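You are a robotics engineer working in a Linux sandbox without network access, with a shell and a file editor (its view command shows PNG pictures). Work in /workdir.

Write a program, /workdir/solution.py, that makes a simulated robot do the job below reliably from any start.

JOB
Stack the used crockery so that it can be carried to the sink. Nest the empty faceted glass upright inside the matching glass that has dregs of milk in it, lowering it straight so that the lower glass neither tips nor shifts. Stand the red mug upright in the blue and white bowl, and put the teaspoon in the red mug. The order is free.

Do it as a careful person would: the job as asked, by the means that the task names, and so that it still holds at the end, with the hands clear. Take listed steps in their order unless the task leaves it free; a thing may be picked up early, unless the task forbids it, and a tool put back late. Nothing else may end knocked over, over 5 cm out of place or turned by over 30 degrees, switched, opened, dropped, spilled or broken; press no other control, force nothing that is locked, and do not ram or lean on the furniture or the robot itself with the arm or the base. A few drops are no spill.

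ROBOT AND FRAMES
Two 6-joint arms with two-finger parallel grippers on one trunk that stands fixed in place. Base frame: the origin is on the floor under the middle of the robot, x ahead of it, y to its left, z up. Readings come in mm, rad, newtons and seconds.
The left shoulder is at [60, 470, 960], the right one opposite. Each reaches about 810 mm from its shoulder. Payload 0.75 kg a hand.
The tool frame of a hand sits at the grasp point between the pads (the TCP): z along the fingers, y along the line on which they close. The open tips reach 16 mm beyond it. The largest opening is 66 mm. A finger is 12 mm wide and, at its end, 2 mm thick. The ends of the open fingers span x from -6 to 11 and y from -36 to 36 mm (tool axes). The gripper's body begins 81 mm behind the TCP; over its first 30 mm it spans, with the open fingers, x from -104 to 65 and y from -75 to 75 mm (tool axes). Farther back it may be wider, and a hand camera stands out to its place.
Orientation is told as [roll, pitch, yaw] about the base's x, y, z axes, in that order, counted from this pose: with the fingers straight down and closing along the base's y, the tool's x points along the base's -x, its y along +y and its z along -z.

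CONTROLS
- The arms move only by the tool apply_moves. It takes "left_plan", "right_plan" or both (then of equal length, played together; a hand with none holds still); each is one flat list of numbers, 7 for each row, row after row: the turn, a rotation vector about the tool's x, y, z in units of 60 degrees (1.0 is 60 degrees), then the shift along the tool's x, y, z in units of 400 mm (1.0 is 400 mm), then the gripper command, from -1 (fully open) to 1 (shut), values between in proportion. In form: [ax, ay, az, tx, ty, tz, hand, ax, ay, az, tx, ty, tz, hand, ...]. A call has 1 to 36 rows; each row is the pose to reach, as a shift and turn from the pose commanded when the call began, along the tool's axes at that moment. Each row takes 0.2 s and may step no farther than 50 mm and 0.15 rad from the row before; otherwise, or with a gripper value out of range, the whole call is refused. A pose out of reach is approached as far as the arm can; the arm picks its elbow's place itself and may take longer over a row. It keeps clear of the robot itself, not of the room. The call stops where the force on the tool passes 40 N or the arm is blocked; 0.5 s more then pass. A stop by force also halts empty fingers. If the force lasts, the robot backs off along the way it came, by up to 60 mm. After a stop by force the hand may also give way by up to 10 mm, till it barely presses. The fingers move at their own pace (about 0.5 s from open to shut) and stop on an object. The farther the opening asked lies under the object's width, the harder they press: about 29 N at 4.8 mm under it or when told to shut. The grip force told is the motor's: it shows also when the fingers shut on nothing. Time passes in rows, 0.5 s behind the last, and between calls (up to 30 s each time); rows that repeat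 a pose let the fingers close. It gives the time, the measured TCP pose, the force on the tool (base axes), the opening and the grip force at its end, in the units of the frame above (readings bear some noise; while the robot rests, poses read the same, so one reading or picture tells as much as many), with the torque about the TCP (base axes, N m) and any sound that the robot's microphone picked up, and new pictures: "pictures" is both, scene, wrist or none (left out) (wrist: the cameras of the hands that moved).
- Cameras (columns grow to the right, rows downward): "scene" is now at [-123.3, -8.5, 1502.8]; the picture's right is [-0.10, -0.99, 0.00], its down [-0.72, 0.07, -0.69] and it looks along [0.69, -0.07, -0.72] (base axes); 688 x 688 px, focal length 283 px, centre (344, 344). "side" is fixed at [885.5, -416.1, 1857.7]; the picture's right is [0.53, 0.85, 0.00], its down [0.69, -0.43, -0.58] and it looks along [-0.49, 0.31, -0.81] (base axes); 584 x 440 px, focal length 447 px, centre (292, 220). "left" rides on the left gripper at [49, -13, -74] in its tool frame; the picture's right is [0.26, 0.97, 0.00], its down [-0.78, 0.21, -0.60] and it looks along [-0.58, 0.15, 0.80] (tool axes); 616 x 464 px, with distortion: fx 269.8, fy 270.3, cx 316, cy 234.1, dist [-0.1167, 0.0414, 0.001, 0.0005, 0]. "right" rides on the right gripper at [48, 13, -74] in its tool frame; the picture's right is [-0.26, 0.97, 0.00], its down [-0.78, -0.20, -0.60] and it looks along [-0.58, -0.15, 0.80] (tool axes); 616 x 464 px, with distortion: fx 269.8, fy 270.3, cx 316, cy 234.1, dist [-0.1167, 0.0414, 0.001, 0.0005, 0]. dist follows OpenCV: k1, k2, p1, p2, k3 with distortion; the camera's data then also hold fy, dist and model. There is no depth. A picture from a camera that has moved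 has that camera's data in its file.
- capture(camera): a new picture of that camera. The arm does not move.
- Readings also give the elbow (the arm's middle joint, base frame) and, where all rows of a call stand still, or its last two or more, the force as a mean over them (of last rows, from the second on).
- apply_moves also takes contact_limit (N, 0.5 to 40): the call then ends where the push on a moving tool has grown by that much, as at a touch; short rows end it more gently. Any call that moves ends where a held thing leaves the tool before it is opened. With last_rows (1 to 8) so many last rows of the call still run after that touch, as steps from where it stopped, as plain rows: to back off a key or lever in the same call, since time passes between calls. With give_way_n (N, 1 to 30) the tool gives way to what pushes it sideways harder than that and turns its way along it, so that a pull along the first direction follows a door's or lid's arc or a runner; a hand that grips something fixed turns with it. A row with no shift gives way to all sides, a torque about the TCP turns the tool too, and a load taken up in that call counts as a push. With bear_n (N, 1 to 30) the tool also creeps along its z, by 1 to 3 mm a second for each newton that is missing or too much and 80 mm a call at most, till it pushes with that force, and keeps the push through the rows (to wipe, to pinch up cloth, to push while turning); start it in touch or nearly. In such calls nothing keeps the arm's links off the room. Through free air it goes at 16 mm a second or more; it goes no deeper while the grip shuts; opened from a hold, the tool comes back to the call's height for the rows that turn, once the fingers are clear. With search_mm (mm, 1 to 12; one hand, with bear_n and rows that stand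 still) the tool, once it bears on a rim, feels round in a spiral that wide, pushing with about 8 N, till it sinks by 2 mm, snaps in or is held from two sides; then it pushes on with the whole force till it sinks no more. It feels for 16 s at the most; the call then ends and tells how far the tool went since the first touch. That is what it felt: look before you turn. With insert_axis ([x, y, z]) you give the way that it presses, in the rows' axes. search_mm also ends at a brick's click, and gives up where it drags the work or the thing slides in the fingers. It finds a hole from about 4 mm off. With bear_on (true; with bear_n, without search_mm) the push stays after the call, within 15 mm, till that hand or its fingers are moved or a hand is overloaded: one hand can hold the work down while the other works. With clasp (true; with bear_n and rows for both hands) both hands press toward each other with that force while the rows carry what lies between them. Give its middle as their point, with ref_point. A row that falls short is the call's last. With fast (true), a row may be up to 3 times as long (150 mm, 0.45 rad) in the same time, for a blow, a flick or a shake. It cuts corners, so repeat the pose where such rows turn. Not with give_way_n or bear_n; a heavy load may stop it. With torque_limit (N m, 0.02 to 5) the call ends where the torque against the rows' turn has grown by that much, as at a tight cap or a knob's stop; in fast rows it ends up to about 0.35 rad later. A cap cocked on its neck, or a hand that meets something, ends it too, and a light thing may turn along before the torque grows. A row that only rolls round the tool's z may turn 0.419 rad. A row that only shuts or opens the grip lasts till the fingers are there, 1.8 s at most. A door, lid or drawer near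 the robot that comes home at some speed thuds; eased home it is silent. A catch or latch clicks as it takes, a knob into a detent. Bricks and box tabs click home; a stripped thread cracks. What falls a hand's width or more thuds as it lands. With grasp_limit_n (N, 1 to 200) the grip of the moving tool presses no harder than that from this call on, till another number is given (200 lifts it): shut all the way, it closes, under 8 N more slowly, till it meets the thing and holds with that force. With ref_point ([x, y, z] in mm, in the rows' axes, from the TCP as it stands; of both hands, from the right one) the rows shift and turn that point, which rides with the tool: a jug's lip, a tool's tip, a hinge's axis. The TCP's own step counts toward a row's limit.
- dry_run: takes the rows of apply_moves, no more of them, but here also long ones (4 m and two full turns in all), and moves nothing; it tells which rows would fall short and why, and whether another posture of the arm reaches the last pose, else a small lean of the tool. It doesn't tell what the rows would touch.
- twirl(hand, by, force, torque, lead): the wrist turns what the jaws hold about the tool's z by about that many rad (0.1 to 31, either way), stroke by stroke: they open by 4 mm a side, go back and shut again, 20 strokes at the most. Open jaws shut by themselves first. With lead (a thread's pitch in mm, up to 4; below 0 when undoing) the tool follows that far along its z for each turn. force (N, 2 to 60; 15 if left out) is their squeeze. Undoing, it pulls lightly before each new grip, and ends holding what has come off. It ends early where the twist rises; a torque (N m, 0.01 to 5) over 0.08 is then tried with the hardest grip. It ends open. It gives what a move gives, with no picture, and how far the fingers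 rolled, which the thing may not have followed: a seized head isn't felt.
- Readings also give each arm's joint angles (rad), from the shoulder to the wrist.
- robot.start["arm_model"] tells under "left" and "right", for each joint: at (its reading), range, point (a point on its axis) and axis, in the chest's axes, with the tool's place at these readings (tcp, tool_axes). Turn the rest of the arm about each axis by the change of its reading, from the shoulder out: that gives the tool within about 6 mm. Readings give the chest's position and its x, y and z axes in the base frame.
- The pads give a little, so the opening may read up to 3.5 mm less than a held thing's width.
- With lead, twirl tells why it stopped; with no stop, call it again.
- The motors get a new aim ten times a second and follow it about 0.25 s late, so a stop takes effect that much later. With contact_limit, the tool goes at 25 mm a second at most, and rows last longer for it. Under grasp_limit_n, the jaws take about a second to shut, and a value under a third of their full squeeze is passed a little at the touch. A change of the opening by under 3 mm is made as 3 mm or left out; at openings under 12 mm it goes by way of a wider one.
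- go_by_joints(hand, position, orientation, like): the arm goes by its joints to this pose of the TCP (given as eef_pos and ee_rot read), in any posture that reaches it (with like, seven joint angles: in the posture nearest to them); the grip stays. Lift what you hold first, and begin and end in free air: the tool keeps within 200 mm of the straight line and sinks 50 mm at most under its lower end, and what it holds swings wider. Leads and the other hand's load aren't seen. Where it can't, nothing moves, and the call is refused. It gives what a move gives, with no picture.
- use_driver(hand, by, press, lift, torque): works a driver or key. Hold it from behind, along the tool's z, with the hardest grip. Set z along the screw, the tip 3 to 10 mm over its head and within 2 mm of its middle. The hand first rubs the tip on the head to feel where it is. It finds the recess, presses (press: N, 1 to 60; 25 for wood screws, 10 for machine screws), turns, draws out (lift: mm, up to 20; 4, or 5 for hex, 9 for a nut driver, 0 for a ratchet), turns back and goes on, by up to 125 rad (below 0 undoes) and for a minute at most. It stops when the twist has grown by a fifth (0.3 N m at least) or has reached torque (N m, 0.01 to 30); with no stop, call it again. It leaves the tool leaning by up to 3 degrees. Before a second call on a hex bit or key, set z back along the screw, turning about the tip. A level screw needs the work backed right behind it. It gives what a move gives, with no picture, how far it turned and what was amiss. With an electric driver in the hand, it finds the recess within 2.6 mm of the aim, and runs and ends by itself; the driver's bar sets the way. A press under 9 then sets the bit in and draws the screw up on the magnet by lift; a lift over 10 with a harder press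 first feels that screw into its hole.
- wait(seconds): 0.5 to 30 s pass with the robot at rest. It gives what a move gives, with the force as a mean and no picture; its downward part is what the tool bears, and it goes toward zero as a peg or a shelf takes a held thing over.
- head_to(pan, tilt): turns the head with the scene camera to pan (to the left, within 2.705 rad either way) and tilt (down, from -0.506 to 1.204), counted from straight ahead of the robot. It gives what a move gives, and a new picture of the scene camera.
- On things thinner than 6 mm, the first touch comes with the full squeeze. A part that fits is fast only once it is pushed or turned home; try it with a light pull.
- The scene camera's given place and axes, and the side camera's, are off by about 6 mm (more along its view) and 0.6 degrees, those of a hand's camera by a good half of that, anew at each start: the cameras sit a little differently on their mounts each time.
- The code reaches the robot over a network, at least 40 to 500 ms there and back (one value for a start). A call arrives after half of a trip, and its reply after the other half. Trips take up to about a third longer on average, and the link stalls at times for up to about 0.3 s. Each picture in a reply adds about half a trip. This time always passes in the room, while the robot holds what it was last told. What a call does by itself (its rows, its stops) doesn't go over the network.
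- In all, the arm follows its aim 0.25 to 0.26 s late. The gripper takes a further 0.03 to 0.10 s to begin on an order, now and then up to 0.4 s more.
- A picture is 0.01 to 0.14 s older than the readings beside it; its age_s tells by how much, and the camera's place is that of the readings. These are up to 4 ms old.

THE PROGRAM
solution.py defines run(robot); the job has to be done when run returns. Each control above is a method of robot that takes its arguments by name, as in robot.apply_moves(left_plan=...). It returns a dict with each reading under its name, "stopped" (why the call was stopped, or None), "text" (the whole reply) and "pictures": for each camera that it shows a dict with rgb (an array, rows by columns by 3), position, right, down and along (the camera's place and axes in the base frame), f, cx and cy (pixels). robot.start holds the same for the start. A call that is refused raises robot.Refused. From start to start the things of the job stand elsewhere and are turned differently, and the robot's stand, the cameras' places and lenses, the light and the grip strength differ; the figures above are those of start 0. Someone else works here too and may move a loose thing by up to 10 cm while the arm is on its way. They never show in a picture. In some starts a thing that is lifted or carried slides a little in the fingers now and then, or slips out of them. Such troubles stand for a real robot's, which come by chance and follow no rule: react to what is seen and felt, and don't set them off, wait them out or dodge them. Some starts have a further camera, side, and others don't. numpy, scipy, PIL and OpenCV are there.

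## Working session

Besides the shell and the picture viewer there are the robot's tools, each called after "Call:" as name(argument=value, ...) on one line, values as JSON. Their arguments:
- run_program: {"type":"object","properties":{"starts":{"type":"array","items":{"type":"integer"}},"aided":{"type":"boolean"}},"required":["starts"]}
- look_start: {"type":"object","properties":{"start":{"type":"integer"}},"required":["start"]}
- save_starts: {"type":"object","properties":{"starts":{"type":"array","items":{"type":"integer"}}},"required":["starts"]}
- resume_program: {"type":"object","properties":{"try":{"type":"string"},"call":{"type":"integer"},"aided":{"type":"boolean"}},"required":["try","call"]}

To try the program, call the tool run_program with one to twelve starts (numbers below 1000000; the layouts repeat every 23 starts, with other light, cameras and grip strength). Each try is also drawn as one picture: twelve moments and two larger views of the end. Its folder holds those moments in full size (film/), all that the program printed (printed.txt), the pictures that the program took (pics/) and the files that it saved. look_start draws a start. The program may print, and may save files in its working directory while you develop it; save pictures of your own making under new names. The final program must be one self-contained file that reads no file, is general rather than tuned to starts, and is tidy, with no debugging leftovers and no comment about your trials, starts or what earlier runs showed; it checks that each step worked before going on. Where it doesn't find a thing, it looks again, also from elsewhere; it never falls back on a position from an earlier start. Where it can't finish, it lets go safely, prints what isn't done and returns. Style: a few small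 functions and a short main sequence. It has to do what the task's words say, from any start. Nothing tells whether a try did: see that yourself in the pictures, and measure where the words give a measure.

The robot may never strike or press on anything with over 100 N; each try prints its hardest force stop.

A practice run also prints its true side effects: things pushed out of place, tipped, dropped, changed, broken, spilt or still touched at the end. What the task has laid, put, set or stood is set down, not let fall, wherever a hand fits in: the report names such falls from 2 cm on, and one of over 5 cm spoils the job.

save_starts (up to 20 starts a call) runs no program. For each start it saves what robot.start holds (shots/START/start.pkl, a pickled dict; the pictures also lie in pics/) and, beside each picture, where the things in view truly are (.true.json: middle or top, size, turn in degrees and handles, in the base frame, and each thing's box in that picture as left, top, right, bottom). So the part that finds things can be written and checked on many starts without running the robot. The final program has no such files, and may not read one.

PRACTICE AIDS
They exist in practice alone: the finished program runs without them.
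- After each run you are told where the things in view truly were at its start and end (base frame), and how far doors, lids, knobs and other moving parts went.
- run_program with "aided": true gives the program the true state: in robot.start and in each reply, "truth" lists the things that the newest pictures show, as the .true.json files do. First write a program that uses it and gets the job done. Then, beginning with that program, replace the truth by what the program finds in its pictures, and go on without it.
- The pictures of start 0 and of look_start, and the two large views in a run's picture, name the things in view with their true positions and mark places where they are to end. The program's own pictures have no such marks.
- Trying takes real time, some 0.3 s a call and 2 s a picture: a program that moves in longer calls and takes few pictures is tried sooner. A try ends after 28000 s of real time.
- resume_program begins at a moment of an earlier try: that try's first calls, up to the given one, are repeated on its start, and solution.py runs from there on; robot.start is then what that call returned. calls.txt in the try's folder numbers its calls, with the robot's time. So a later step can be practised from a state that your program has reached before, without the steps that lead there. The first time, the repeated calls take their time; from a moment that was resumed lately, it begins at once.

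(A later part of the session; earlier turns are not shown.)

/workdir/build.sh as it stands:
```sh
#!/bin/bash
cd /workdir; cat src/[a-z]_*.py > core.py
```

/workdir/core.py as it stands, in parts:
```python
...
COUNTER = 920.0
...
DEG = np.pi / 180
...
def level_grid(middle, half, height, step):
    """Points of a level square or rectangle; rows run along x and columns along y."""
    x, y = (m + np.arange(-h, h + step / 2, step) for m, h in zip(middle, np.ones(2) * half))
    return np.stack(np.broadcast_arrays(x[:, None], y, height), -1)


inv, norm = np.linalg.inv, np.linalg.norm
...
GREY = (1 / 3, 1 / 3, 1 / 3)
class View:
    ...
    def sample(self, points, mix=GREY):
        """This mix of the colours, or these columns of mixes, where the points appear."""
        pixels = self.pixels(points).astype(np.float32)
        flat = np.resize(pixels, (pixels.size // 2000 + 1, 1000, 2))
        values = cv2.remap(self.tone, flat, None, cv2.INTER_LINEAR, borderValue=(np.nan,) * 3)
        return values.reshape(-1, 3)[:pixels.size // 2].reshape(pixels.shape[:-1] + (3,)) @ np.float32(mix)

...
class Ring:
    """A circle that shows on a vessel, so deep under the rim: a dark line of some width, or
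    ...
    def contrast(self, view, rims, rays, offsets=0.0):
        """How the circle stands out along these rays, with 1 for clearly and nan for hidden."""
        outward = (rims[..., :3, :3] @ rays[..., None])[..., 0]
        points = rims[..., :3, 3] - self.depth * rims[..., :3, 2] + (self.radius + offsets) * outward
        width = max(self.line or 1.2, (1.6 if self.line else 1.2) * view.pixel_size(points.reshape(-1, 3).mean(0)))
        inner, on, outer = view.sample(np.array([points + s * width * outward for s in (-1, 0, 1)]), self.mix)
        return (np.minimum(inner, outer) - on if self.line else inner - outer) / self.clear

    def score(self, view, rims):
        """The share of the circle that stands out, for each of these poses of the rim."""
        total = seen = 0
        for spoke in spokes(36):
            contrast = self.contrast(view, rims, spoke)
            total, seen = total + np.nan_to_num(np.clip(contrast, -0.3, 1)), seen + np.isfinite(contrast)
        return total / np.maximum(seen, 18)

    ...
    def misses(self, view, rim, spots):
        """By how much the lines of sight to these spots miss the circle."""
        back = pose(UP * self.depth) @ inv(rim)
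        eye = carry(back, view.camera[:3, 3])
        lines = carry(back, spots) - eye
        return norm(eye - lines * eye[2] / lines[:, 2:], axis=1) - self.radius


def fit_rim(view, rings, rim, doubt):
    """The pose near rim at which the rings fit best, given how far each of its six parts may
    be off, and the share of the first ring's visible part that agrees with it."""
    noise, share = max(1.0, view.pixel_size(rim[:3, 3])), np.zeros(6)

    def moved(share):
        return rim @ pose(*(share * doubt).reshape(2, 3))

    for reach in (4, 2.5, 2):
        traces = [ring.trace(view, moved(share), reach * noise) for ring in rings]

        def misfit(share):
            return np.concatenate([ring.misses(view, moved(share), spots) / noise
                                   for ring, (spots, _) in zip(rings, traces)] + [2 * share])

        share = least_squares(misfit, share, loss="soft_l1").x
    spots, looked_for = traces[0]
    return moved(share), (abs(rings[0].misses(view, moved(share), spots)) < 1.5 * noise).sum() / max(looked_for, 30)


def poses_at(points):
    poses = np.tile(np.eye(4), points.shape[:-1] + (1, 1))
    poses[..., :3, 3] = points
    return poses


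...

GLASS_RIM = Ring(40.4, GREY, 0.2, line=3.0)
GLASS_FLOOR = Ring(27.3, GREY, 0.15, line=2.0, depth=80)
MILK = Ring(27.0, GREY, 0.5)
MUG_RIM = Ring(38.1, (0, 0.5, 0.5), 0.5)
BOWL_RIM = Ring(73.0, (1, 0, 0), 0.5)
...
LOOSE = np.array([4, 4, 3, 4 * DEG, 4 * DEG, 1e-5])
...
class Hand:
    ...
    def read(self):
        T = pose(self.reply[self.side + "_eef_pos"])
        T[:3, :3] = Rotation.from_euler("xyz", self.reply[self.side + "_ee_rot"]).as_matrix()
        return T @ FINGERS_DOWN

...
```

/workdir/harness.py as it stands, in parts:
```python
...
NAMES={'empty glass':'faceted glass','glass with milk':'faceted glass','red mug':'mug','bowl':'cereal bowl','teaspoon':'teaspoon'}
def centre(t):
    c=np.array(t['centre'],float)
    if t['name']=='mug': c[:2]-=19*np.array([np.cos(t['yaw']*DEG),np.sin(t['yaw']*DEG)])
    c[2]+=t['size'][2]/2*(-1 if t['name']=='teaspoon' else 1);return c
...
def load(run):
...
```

View /workdir/v/a.png

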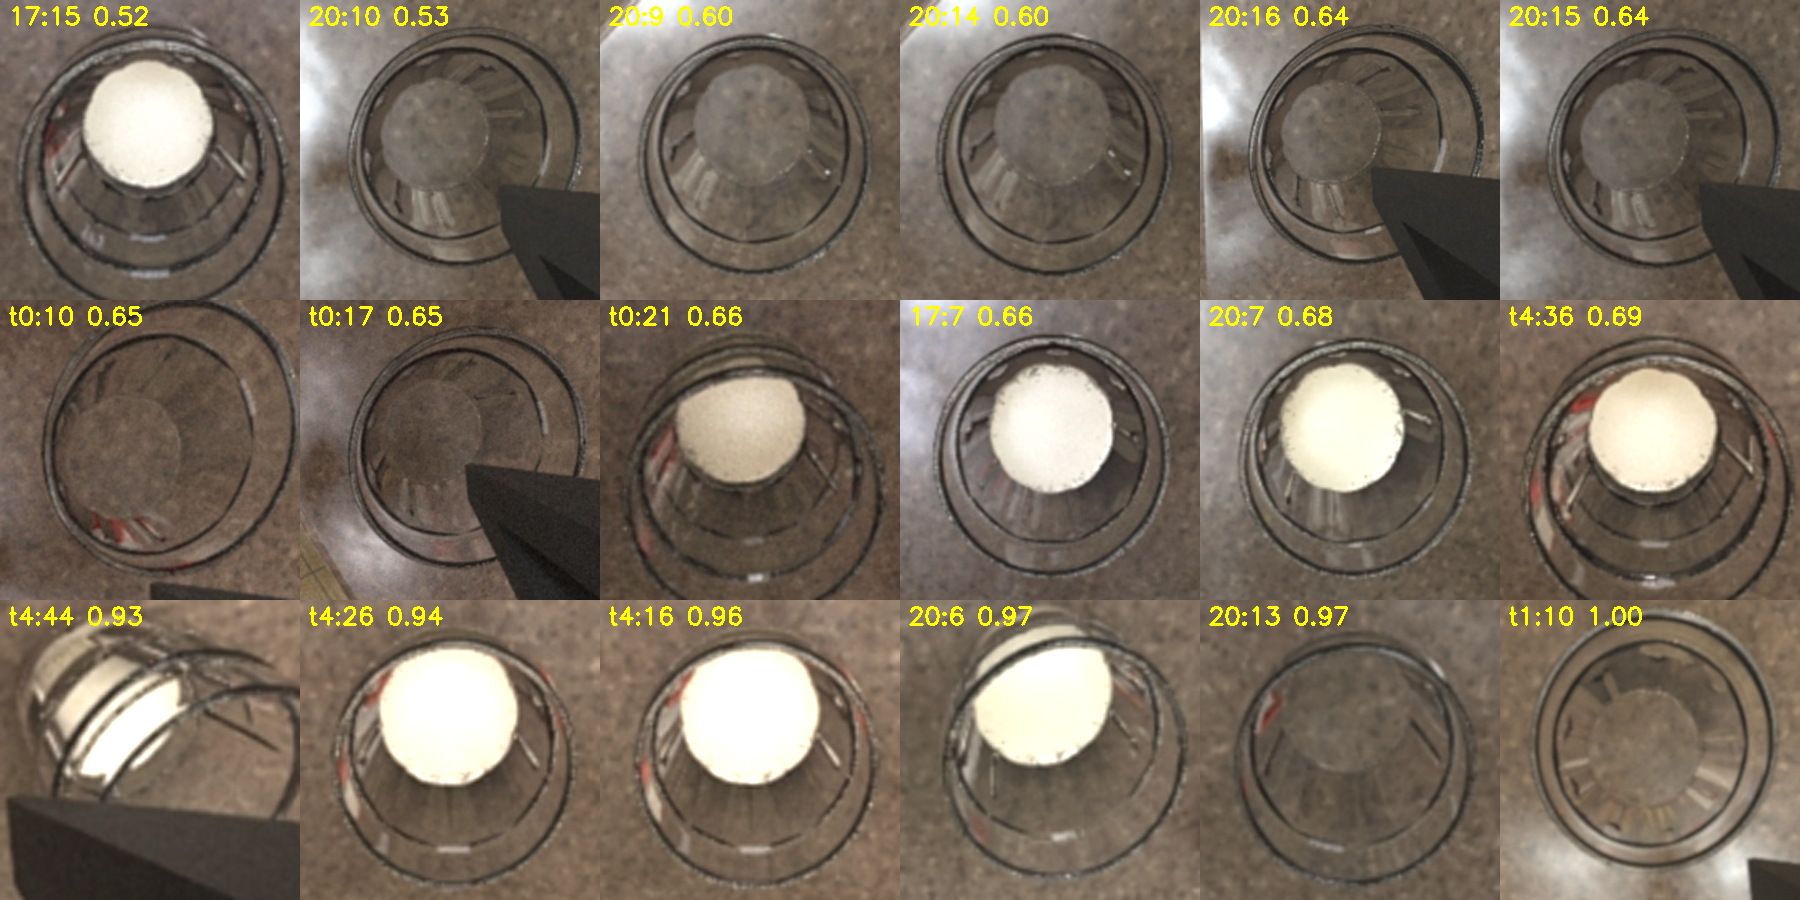

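View /workdir/v/b.png

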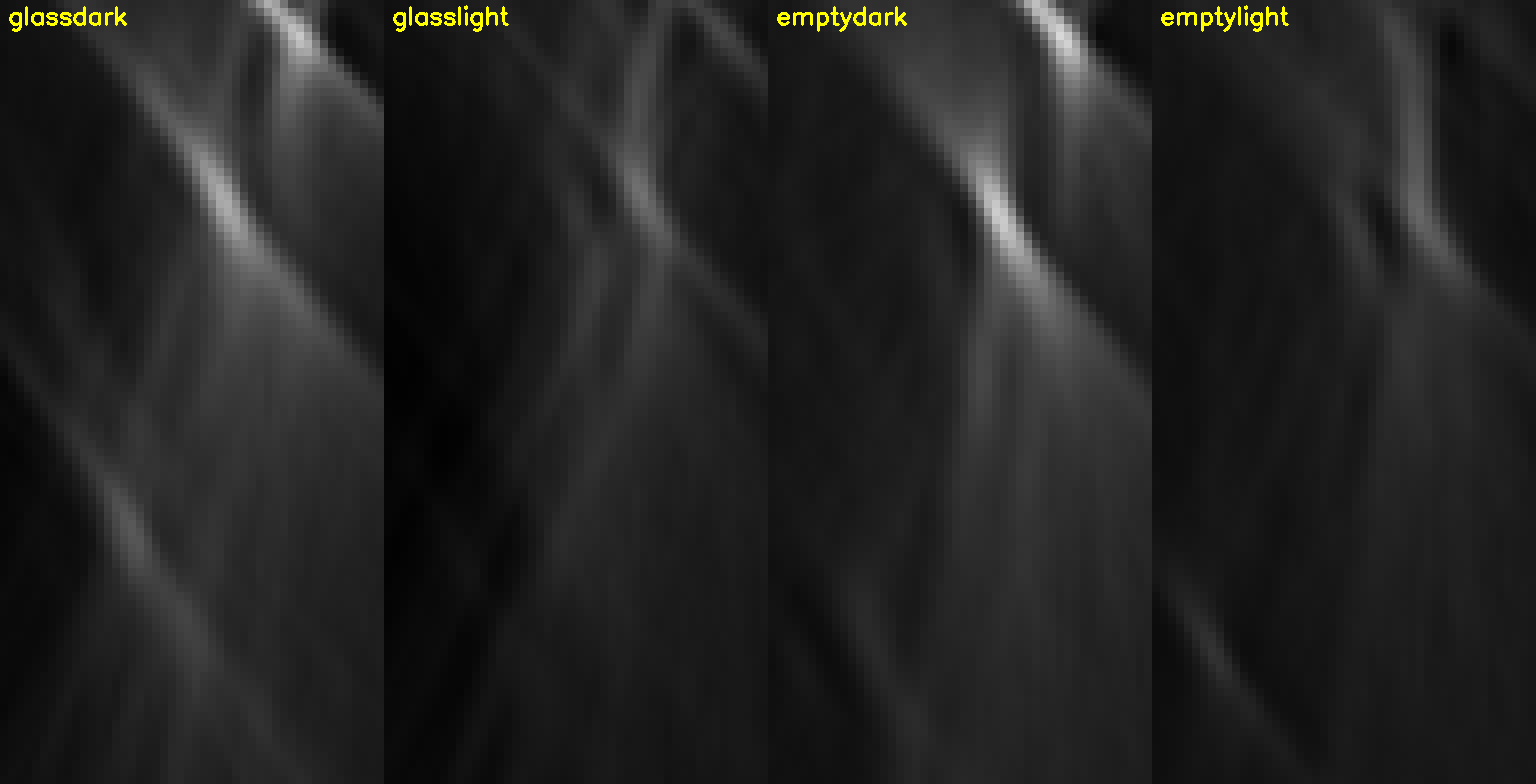

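```bash
cd /workdir && python - <<'EOF'
def sub(p,a,b):
    s=open(p).read();assert s.count(a)==1,(p,a,s.count(a));open(p,'w').write(s.replace(a,b))
sub('src/c_find.py','''        inner, on, outer = view.sample(np.array([points + s * width * outward for s in (-1, 0, 1)]), self.mix)
        return (np.minimum(inner, outer) - on if self.line else inner - outer) / self.clear
''','''        across = (-1, -0.25, 0.25, 1) if self.line else (-1, 1)
        inner, *on, outer = view.sample(np.array([points + s * width * outward for s in across]), self.mix)
        return (np.minimum(inner, outer) - sum(on) / 2 if self.line else inner - outer) / self.clear
''')
sub('src/c_find.py','''    spots, looked_for = traces[0]
    return moved(share), (abs(rings[0].misses(view, moved(share), spots)) < 1.5 * noise).sum() / max(looked_for, 30)
''','''    hits = [(abs(ring.misses(view, moved(share), spots)) < 1.5 * noise).sum() / max(looked_for, 30)
            for ring, (spots, looked_for) in zip(rings, traces)]
    return moved(share), np.mean(hits[:2])
''')
sub('src/c_find.py','''GLASS_FLOOR = Ring(27.3''','''GLASS_LEDGE = Ring(36.0, GREY, 0.17, line=2.2, depth=22)
GLASS_FLOOR = Ring(27.3''')
sub('src/c_find.py','Ring(40.4, GREY, 0.2, line=3.0)','Ring(40.4, GREY, 0.17, line=3.0)')
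EOF
./build.sh; cat > t30.py <<'EOF'
from harness import *
from core import *
import core
RG={'empty glass':[GLASS_RIM,GLASS_LEDGE],'glass with milk':[GLASS_RIM,GLASS_LEDGE],'red mug':[MUG_RIM],'bowl':[BOWL_RIM]}
FL=np.array([5,5,4,1e-5,1e-5,1e-5])
def fit(v,rings,near,level):
    sight=(near-v.camera)[:3,3]
    mids=[near[:3,3]+sight*(COUNTER+level+r-near[2,3])/sight[2] for r in(-6,0,6)]
    rims=np.concatenate([poses_at(level_grid(at,12,at[2],1)).reshape(-1,4,4) for at in mids])
    return fit_rim(v,rings,rims[sum(r.score(v,rims) for r in rings).argmax()],FL)
for run in sys.argv[1:]:
    V=load(run);line='';prev=None
    for n,name,k,near,r in V.calls:
        if name not in RG: continue
        v=V[k];T=near if r is None else r
        ts=[t for t in v.truth if t['name']==NAMES[name]]
        if not ts: continue
        t=min(ts,key=lambda t:norm(centre(t)-T[:3,3]));c=centre(t)
        if n=='held':
            if prev!='held' and r is not None and V.raw[k]['gap']<20 and prevname==name:
                q,a=fit_rim(v,RG[name]+([GLASS_FLOOR] if 'glass' in name else []),r,LOOSE)
                line+=f' => HELD old {(r[:3,3]-c)} new {q[:3,3]-c} a={a:.2f} tilt {np.arccos(r[2,2])/DEG:.1f} {np.arccos(q[2,2])/DEG:.1f} {t["tilt"]}'
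        elif norm(c-T[:3,3])<20 and t['tilt']<1 and c[2]<1016:
            if name!=locals().get('prevname'): line+=f'\n{run[-4:]} {name[:7]:8}'
            q,a=fit(v,RG[name],T,round(c[2]-920));line+=f' | {k} {(q[:3,3]-c).round().astype(int)} {a:.2f}';prevname=name
        prev=n
    print(line)
EOF
python t30.py 010_start1 011_start0 011_start17 011_start20 011_start22 010_start4
```

```text
art1 glass w  | 6 [ 0 -2  0] 0.73 | 7 [ 5 -3 -7] 0.66
art1 empty g  | 8 [ 2 -3  5] 0.61 | 9 [ 1 -1  3] 0.81 | 10 [ 2  0 -1] 0.99 | 11 [2 1 1] 0.76
art1 glass w  | 12 [ 0 -2  0] 0.72 | 13 [ 3 -2 -6] 0.63
art1 empty g  | 14 [ 2 -2  2] 0.61 | 15 [ 1 -2  2] 0.78 | 16 [3 0 0] 0.80 | 17 [3 0 1] 0.83 => HELD old [ 4.  -1.8  1.3] new [ 1.5 -0.5  1.9] a=0.78 tilt 1.5 0.5 0
art1 glass w  | 20 [ 0 -2  0] 0.72 | 21 [ 2 -2 -5] 0.66
art1 empty g  | 22 [ 2 -2  1] 0.72 | 23 [ 1 -1  1] 0.69 | 24 [2 0 0] 0.82 | 25 [ 2 -1  0] 0.82 => HELD old [ 4.6 -2.1  1.1] new [ 2.2 -0.7  1.1] a=0.72 tilt 1.6 0.4 0
art1 glass w  | 28 [ 3 -3  0] 0.69
art1 bowl     | 41 [-2  0  4] 1.00 | 42 [-2  0  2] 0.99
art1 red mug  | 43 [-1  1  4] 1.00 | 44 [-1  0  4] 1.00 | 45 [-1  0  3] 1.00 | 46 [-1  0  2] 1.00 => HELD old [-1.5 -1.5  1.4] new [-0.6 -1.5  0.9] a=0.97 tilt 1.1 2.0 2
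art1 bowl     | 49 [-2 -1  3] 0.70

art0 glass w  | 6 [1 0 0] 0.69 | 7 [ 3  0 -2] 0.72
art0 empty g  | 8 [ 2 -1  0] 0.56 | 9 [ 4  1 -1] 0.73 | 10 [ 4  1 -1] 0.83
art0 glass w  | 12 [4 0 0] 0.68 | 13 [ 4  1 -1] 0.71
art0 empty g  | 14 [3 0 0] 0.75 | 15 [2 1 1] 0.82 | 16 [ 4  2 -1] 0.79 | 17 [ 4  2 -2] 0.88 => HELD old [ 5.   0.1 -3.3] new [ 2.4  2.7 -0.7] a=0.86 tilt 0.8 2.4 2
art0 glass w  | 19 [ 4  0 -3] 0.73 | 21 [ 2  0 -3] 0.60
art0 bowl     | 23 [-3  0  4] 1.00 | 24 [-1 -1  2] 1.00
art0 red mug  | 25 [-6  3  5] 1.00 | 26 [-5  1  4] 1.00 | 27 [-5  0  2] 1.00 | 28 [-4  1  1] 1.00
art0 bowl     | 29 [-3  1  2] 1.00 | 30 [-3  1  1] 1.00
art0 red mug  | 31 [-6  3  4] 1.00 | 32 [-6  3  4] 1.00 | 33 [-4  2  1] 1.00 | 34 [-4  2  0] 1.00
art0 bowl     | 35 [-3  0  2] 1.00 | 36 [-2  0  1] 1.00
art0 red mug  | 37 [-6  3  4] 1.00 | 38 [-5  3  2] 1.00 | 39 [-4  2  1] 1.00 | 40 [-4  2  1] 1.00 => HELD old [-1.7  2.6 -1.2] new [-1.8  2.8 -0.8] a=1.00 tilt 3.5 3.4 2
art0 bowl     | 42 [-4  2  0] 0.59 | 44 [-3  2  0] 0.71 | 46 [-3  1  1] 1.00

rt17 glass w  | 6 [-4  1  0] 0.82 | 7 [-2  0 -5] 0.87
rt17 empty g  | 8 [-1  1 -3] 0.59 | 9 [-2  0 -1] 0.69 | 10 [-2  0 -2] 0.76 | 11 [-2 -1 -2] 0.94 => HELD old [-1.1 -1.4 -2.1] new [-2.1 -1.1 -0.9] a=0.78 tilt 0.4 0.2 0
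rt17 glass w  | 13 [0 0 2] 0.76 | 15 [-3  0 -7] 0.71
rt17 bowl     | 16 [0 0 3] 1.00 | 17 [-1 -1  4] 1.00
rt17 red mug  | 18 [-6  2  4] 0.99 | 19 [-3  0  3] 1.00 | 20 [-1 -1  2] 1.00 | 21 [-1 -1  1] 1.00 => HELD old [ 1.5 -0.3 -1.2] new [ 1.4 -0.3 -1.2] a=1.00 tilt 1.4 1.4 2
rt17 bowl     | 23 [-2  0  2] 0.72 | 25 [-3 -1  3] 1.00 | 26 [-2  0  2] 1.00
rt17 red mug  | 27 [-5  1  5] 1.00 | 28 [-2 -1  3] 1.00 | 29 [-1 -1  2] 1.00 | 30 [-1 -2  1] 1.00
rt17 bowl     | 31 [-2  0  3] 1.00 | 32 [-3  0  2] 1.00
rt17 red mug  | 33 [-4  0  5] 1.00 | 34 [-2 -1  3] 1.00 | 35 [-2 -1  2] 1.00 | 36 [-2 -2  2] 1.00
rt17 bowl     | 37 [-3  0  3] 1.00 | 38 [-3  0  2] 1.00
rt17 red mug  | 39 [-4  0  5] 1.00 | 40 [-2 -1  4] 1.00 | 41 [-2 -1  2] 1.00 | 42 [-2 -1  1] 1.00 => HELD old [-0.4 -1.5 -0.1] new [-0.5 -1.5 -0.1] a=1.00 tilt 2.1 2.0 2
rt17 bowl     | 44 [-2  0  2] 0.77 | 46 [-3  0  2] 0.98

rt20 glass w  | 6 [ 8  1 -2] 0.77 | 7 [11 -2 -6] 0.77
rt20 empty g  | 8 [14  0 -5] 0.74 | 9 [14  0 -4] 0.86 | 10 [13  0 -4] 0.85
rt20 glass w  | 11 [10 -2 -1] 0.71 | 12 [11 -2 -1] 0.79
rt20 empty g  | 13 [12 -1 -1] 0.81 | 14 [14  0 -3] 0.84 | 15 [13  1 -3] 0.87 | 16 [14  0 -3] 0.91 => HELD old [17.5  0.2 -5.4] new [13.2  0.3 -1.9] a=0.81 tilt 2.1 0.4 1
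rt20 glass w  | 18 [13 -3  2] 0.73 | 20 [10 -2 -1] 0.68
rt20 bowl     | 21 [-1 -1  5] 1.00 | 22 [-1  0  3] 1.00
rt20 red mug  | 23 [0 0 5] 1.00 | 24 [0 0 4] 1.00 | 25 [ 1 -1  2] 1.00 | 26 [1 0 2] 1.00 => HELD old [ 2.7 -1.2 -0.2] new [ 2.7 -1.2 -0.3] a=0.98 tilt 1.1 1.0 3
rt20 bowl     | 28 [3 0 4] 0.69 | 30 [ 1 -2  4] 1.00 | 31 [ 1 -1  3] 1.00
rt20 red mug  | 32 [-1  1  5] 1.00 | 33 [0 0 3] 1.00 | 34 [0 0 2] 1.00 | 35 [0 1 2] 1.00 => HELD old [2.5 0.2 0.9] new [2.4 0.2 0.9] a=1.00 tilt 0.4 0.2 2
rt20 bowl     | 37 [ 2 -1  4] 0.69 | 39 [ 0 -1  3] 1.00

rt22 glass w  | 6 [ 0  2 -3] 0.76 | 7 [ 1  3 -1] 0.86
rt22 empty g  | 8 [-3  1  1] 0.76 | 9 [-3  2  0] 0.83 | 10 [-3  2 -1] 0.85 | 11 [-2  2 -1] 0.84 => HELD old [-1.3  2.8 -0.3] new [-1.4  2.1  0.5] a=0.64 tilt 0.9 0.5 1
rt22 glass w  | 13 [ 2  2 -1] 0.79 | 15 [ 0  2 -6] 0.78
rt22 bowl     | 16 [-3  0  4] 1.00 | 17 [ 0 -2  2] 1.00
rt22 red mug  | 18 [-6  7  6] 1.00 | 19 [-3  3  5] 1.00 | 20 [-6  2  6] 1.00 | 21 [-4  4  4] 1.00 | 22 [-4  4  3] 1.00 | 23 [-4  4  3] 1.00 => HELD old [ 0.4  5.7 -1.4] new [-0.1  5.4 -1.2] a=1.00 tilt 3.5 2.9 2
rt22 bowl     | 25 [-6  0  4] 0.75 | 27 [-3  1  4] 1.00 | 28 [-2  0  2] 1.00
rt22 red mug  | 29 [-3  3  5] 1.00 | 30 [-2  4  3] 1.00 | 31 [-2  4  2] 1.00 | 32 [-2  4  2] 1.00 => HELD old [ 1.2  3.8 -1.7] new [ 0.9  3.7 -1.7] a=1.00 tilt 2.4 2.0 2
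rt22 bowl     | 34 [-7  0  4] 0.45 | 36 [-3  1  4] 1.00 | 37 [-2  1  2] 1.00
rt22 red mug  | 38 [-3  4  5] 1.00 | 39 [-2  5  2] 1.00 | 40 [-2  4  1] 1.00 | 41 [-1  4  1] 1.00 => HELD old [ 1.2  4.5 -0.7] new [ 0.8  4.6 -0.9] a=1.00 tilt 3.3 2.8 1
rt22 bowl     | 43 [-7  0  5] 0.42 | 45 [-7  2  3] 0.70 | 47 [-2  1  4] 1.00 | 48 [-2  0  2] 1.00
rt22 red mug  | 49 [-3  4  5] 1.00 | 50 [-2  5  2] 1.00 | 51 [-2  4  1] 1.00 | 52 [-2  4  2] 1.00 => HELD old [ 1.4  4.  -0.9] new [ 1.3  3.9 -1.1] a=1.00 tilt 3.5 2.9 2
rt22 bowl     | 54 [-6  0  4] 0.56 | 56 [-6  1  3] 0.69 | 58 [-3  1  4] 1.00 | 59 [-2  0  3] 1.00
rt22 red mug  | 60 [-4  3  5] 1.00 | 61 [-2  4  2] 1.00 | 62 [-3  4  1] 1.00 | 63 [-2  4  1] 1.00 => HELD old [ 2.1  3.5 -1.9] new [ 1.7  3.4 -1.8] a=1.00 tilt 2.9 2.5 2
rt22 bowl     | 65 [-6 -1  5] 0.65
rt22 red mug  | 67 [-3  3  5] 1.00 | 68 [-2  4  2] 1.00 | 74 [-4  3  5] 1.00 | 75 [-2  4  3] 1.00 | 81 [-1  6 -6] 0.67 | 82 [-2  6 -6] 0.63 | 83 [-2  6 -6] 0.73 | 85 [-4  4  5] 1.00 | 86 [-3  4  2] 1.00 | 89 [-4  4  5] 1.00 | 90 [-2  4  2] 1.00 | 93 [-4  3  5] 1.00 | 94 [-2  4  2] 1.00

art4 glass w  | 6 [-2 -1  5] 0.83 | 7 [0 2 0] 0.82
art4 empty g  | 8 [-2 -1  3] 0.78 | 9 [-1  2  1] 0.84 | 10 [0 3 0] 0.83 | 11 [0 2 0] 0.86 => HELD old [-1.9  2.7  2.6] new [-1.7  2.8  2.5] a=0.76 tilt 0.4 0.1 1
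art4 glass w  | 14 [2 0 0] 0.70 | 16 [-2  0  3] 0.85 | 17 [ 1  1 -1] 0.78
art4 empty g  | 18 [-2  1  4] 0.83 | 19 [0 2 0] 0.86 | 20 [ 0  2 -1] 0.85 | 21 [0 2 0] 0.85 => HELD old [-0.7  1.8  2.4] new [-0.3  2.2  1.9] a=0.72 tilt 0.1 0.5 1
art4 glass w  | 24 [4 0 2] 0.76 | 26 [-2  0  3] 0.83 | 27 [ 1  1 -1] 0.79
art4 empty g  | 28 [-1  0  2] 0.81 | 29 [0 2 0] 0.87 | 30 [1 2 0] 0.84 | 31 [0 2 0] 0.87 => HELD old [-0.8  1.1  1.4] new [-1.8  1.6  1.6] a=0.66 tilt 0.5 0.4 1
art4 glass w  | 34 [ 4 -1  2] 0.74
art4 empty g  | 36 [ 1  0 -6] 0.63
art4 glass w  | 38 [-2 -1  0] 0.69 | 39 [ 1 -1 -5] 0.70
art4 empty g  | 44 [-1 -1  0] 0.61 => HELD old [-0.5  0.   2. ] new [-1.   0.6  1.7] a=0.73 tilt 1.1 0.7 2
art4 glass w  | 50 [0 0 0] 0.69
art4 bowl     | 53 [-4  2  2] 1.00 | 54 [-2  1  1] 1.00
art4 red mug  | 55 [0 3 4] 1.00 | 56 [2 0 2] 1.00 | 57 [3 0 1] 1.00 | 58 [ 4 -1  1] 1.00
art4 bowl     | 59 [-1  0  4] 1.00 | 60 [-1  0  2] 1.00
art4 red mug  | 61 [0 2 6] 1.00 | 62 [1 0 4] 1.00 | 63 [3 0 2] 1.00 | 64 [3 0 1] 1.00 => HELD old [ 4.6 -1.6  0.7] new [ 5.  -0.9 -0.1] a=1.00 tilt 2.5 2.5 2
art4 bowl     | 67 [-1  0  1] 0.62
```

```bash
cd /workdir; ls; wc -l src/*.py; cat build.sh
```

```text
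__pycache__
ba.py
build.sh
core.py
crop2.py
crops.py
dev.py
dev_solution.py
harness.py
kin.py
lm.py
lv.py
mont.py
pics
runs
shots
solution.py
src
start0
t1.py
t10.py
t11.py
t12.py
t13.py
t14.py
t15.py
t16.py
t17.py
t18.py
t19.py
t2.py
t20.py
t21.py
t22.py
t23.py
t24.py
t25.py
t26.py
t27.py
t28.py
t29.py
t3.py
t30.py
t4.py
t5.py
t6.py
t7.py
t8.py
t9.py
tab.py
v
vis.py
  118 src/a_geom.py
  183 src/b_view.py
  151 src/c_find.py
  167 src/d_things.py
  179 src/e_hand.py
   51 src/f_plan.py
  243 src/g_job.py
 1092 total
#!/bin/bash
cd /workdir; cat src/[a-z]_*.py > core.py
```

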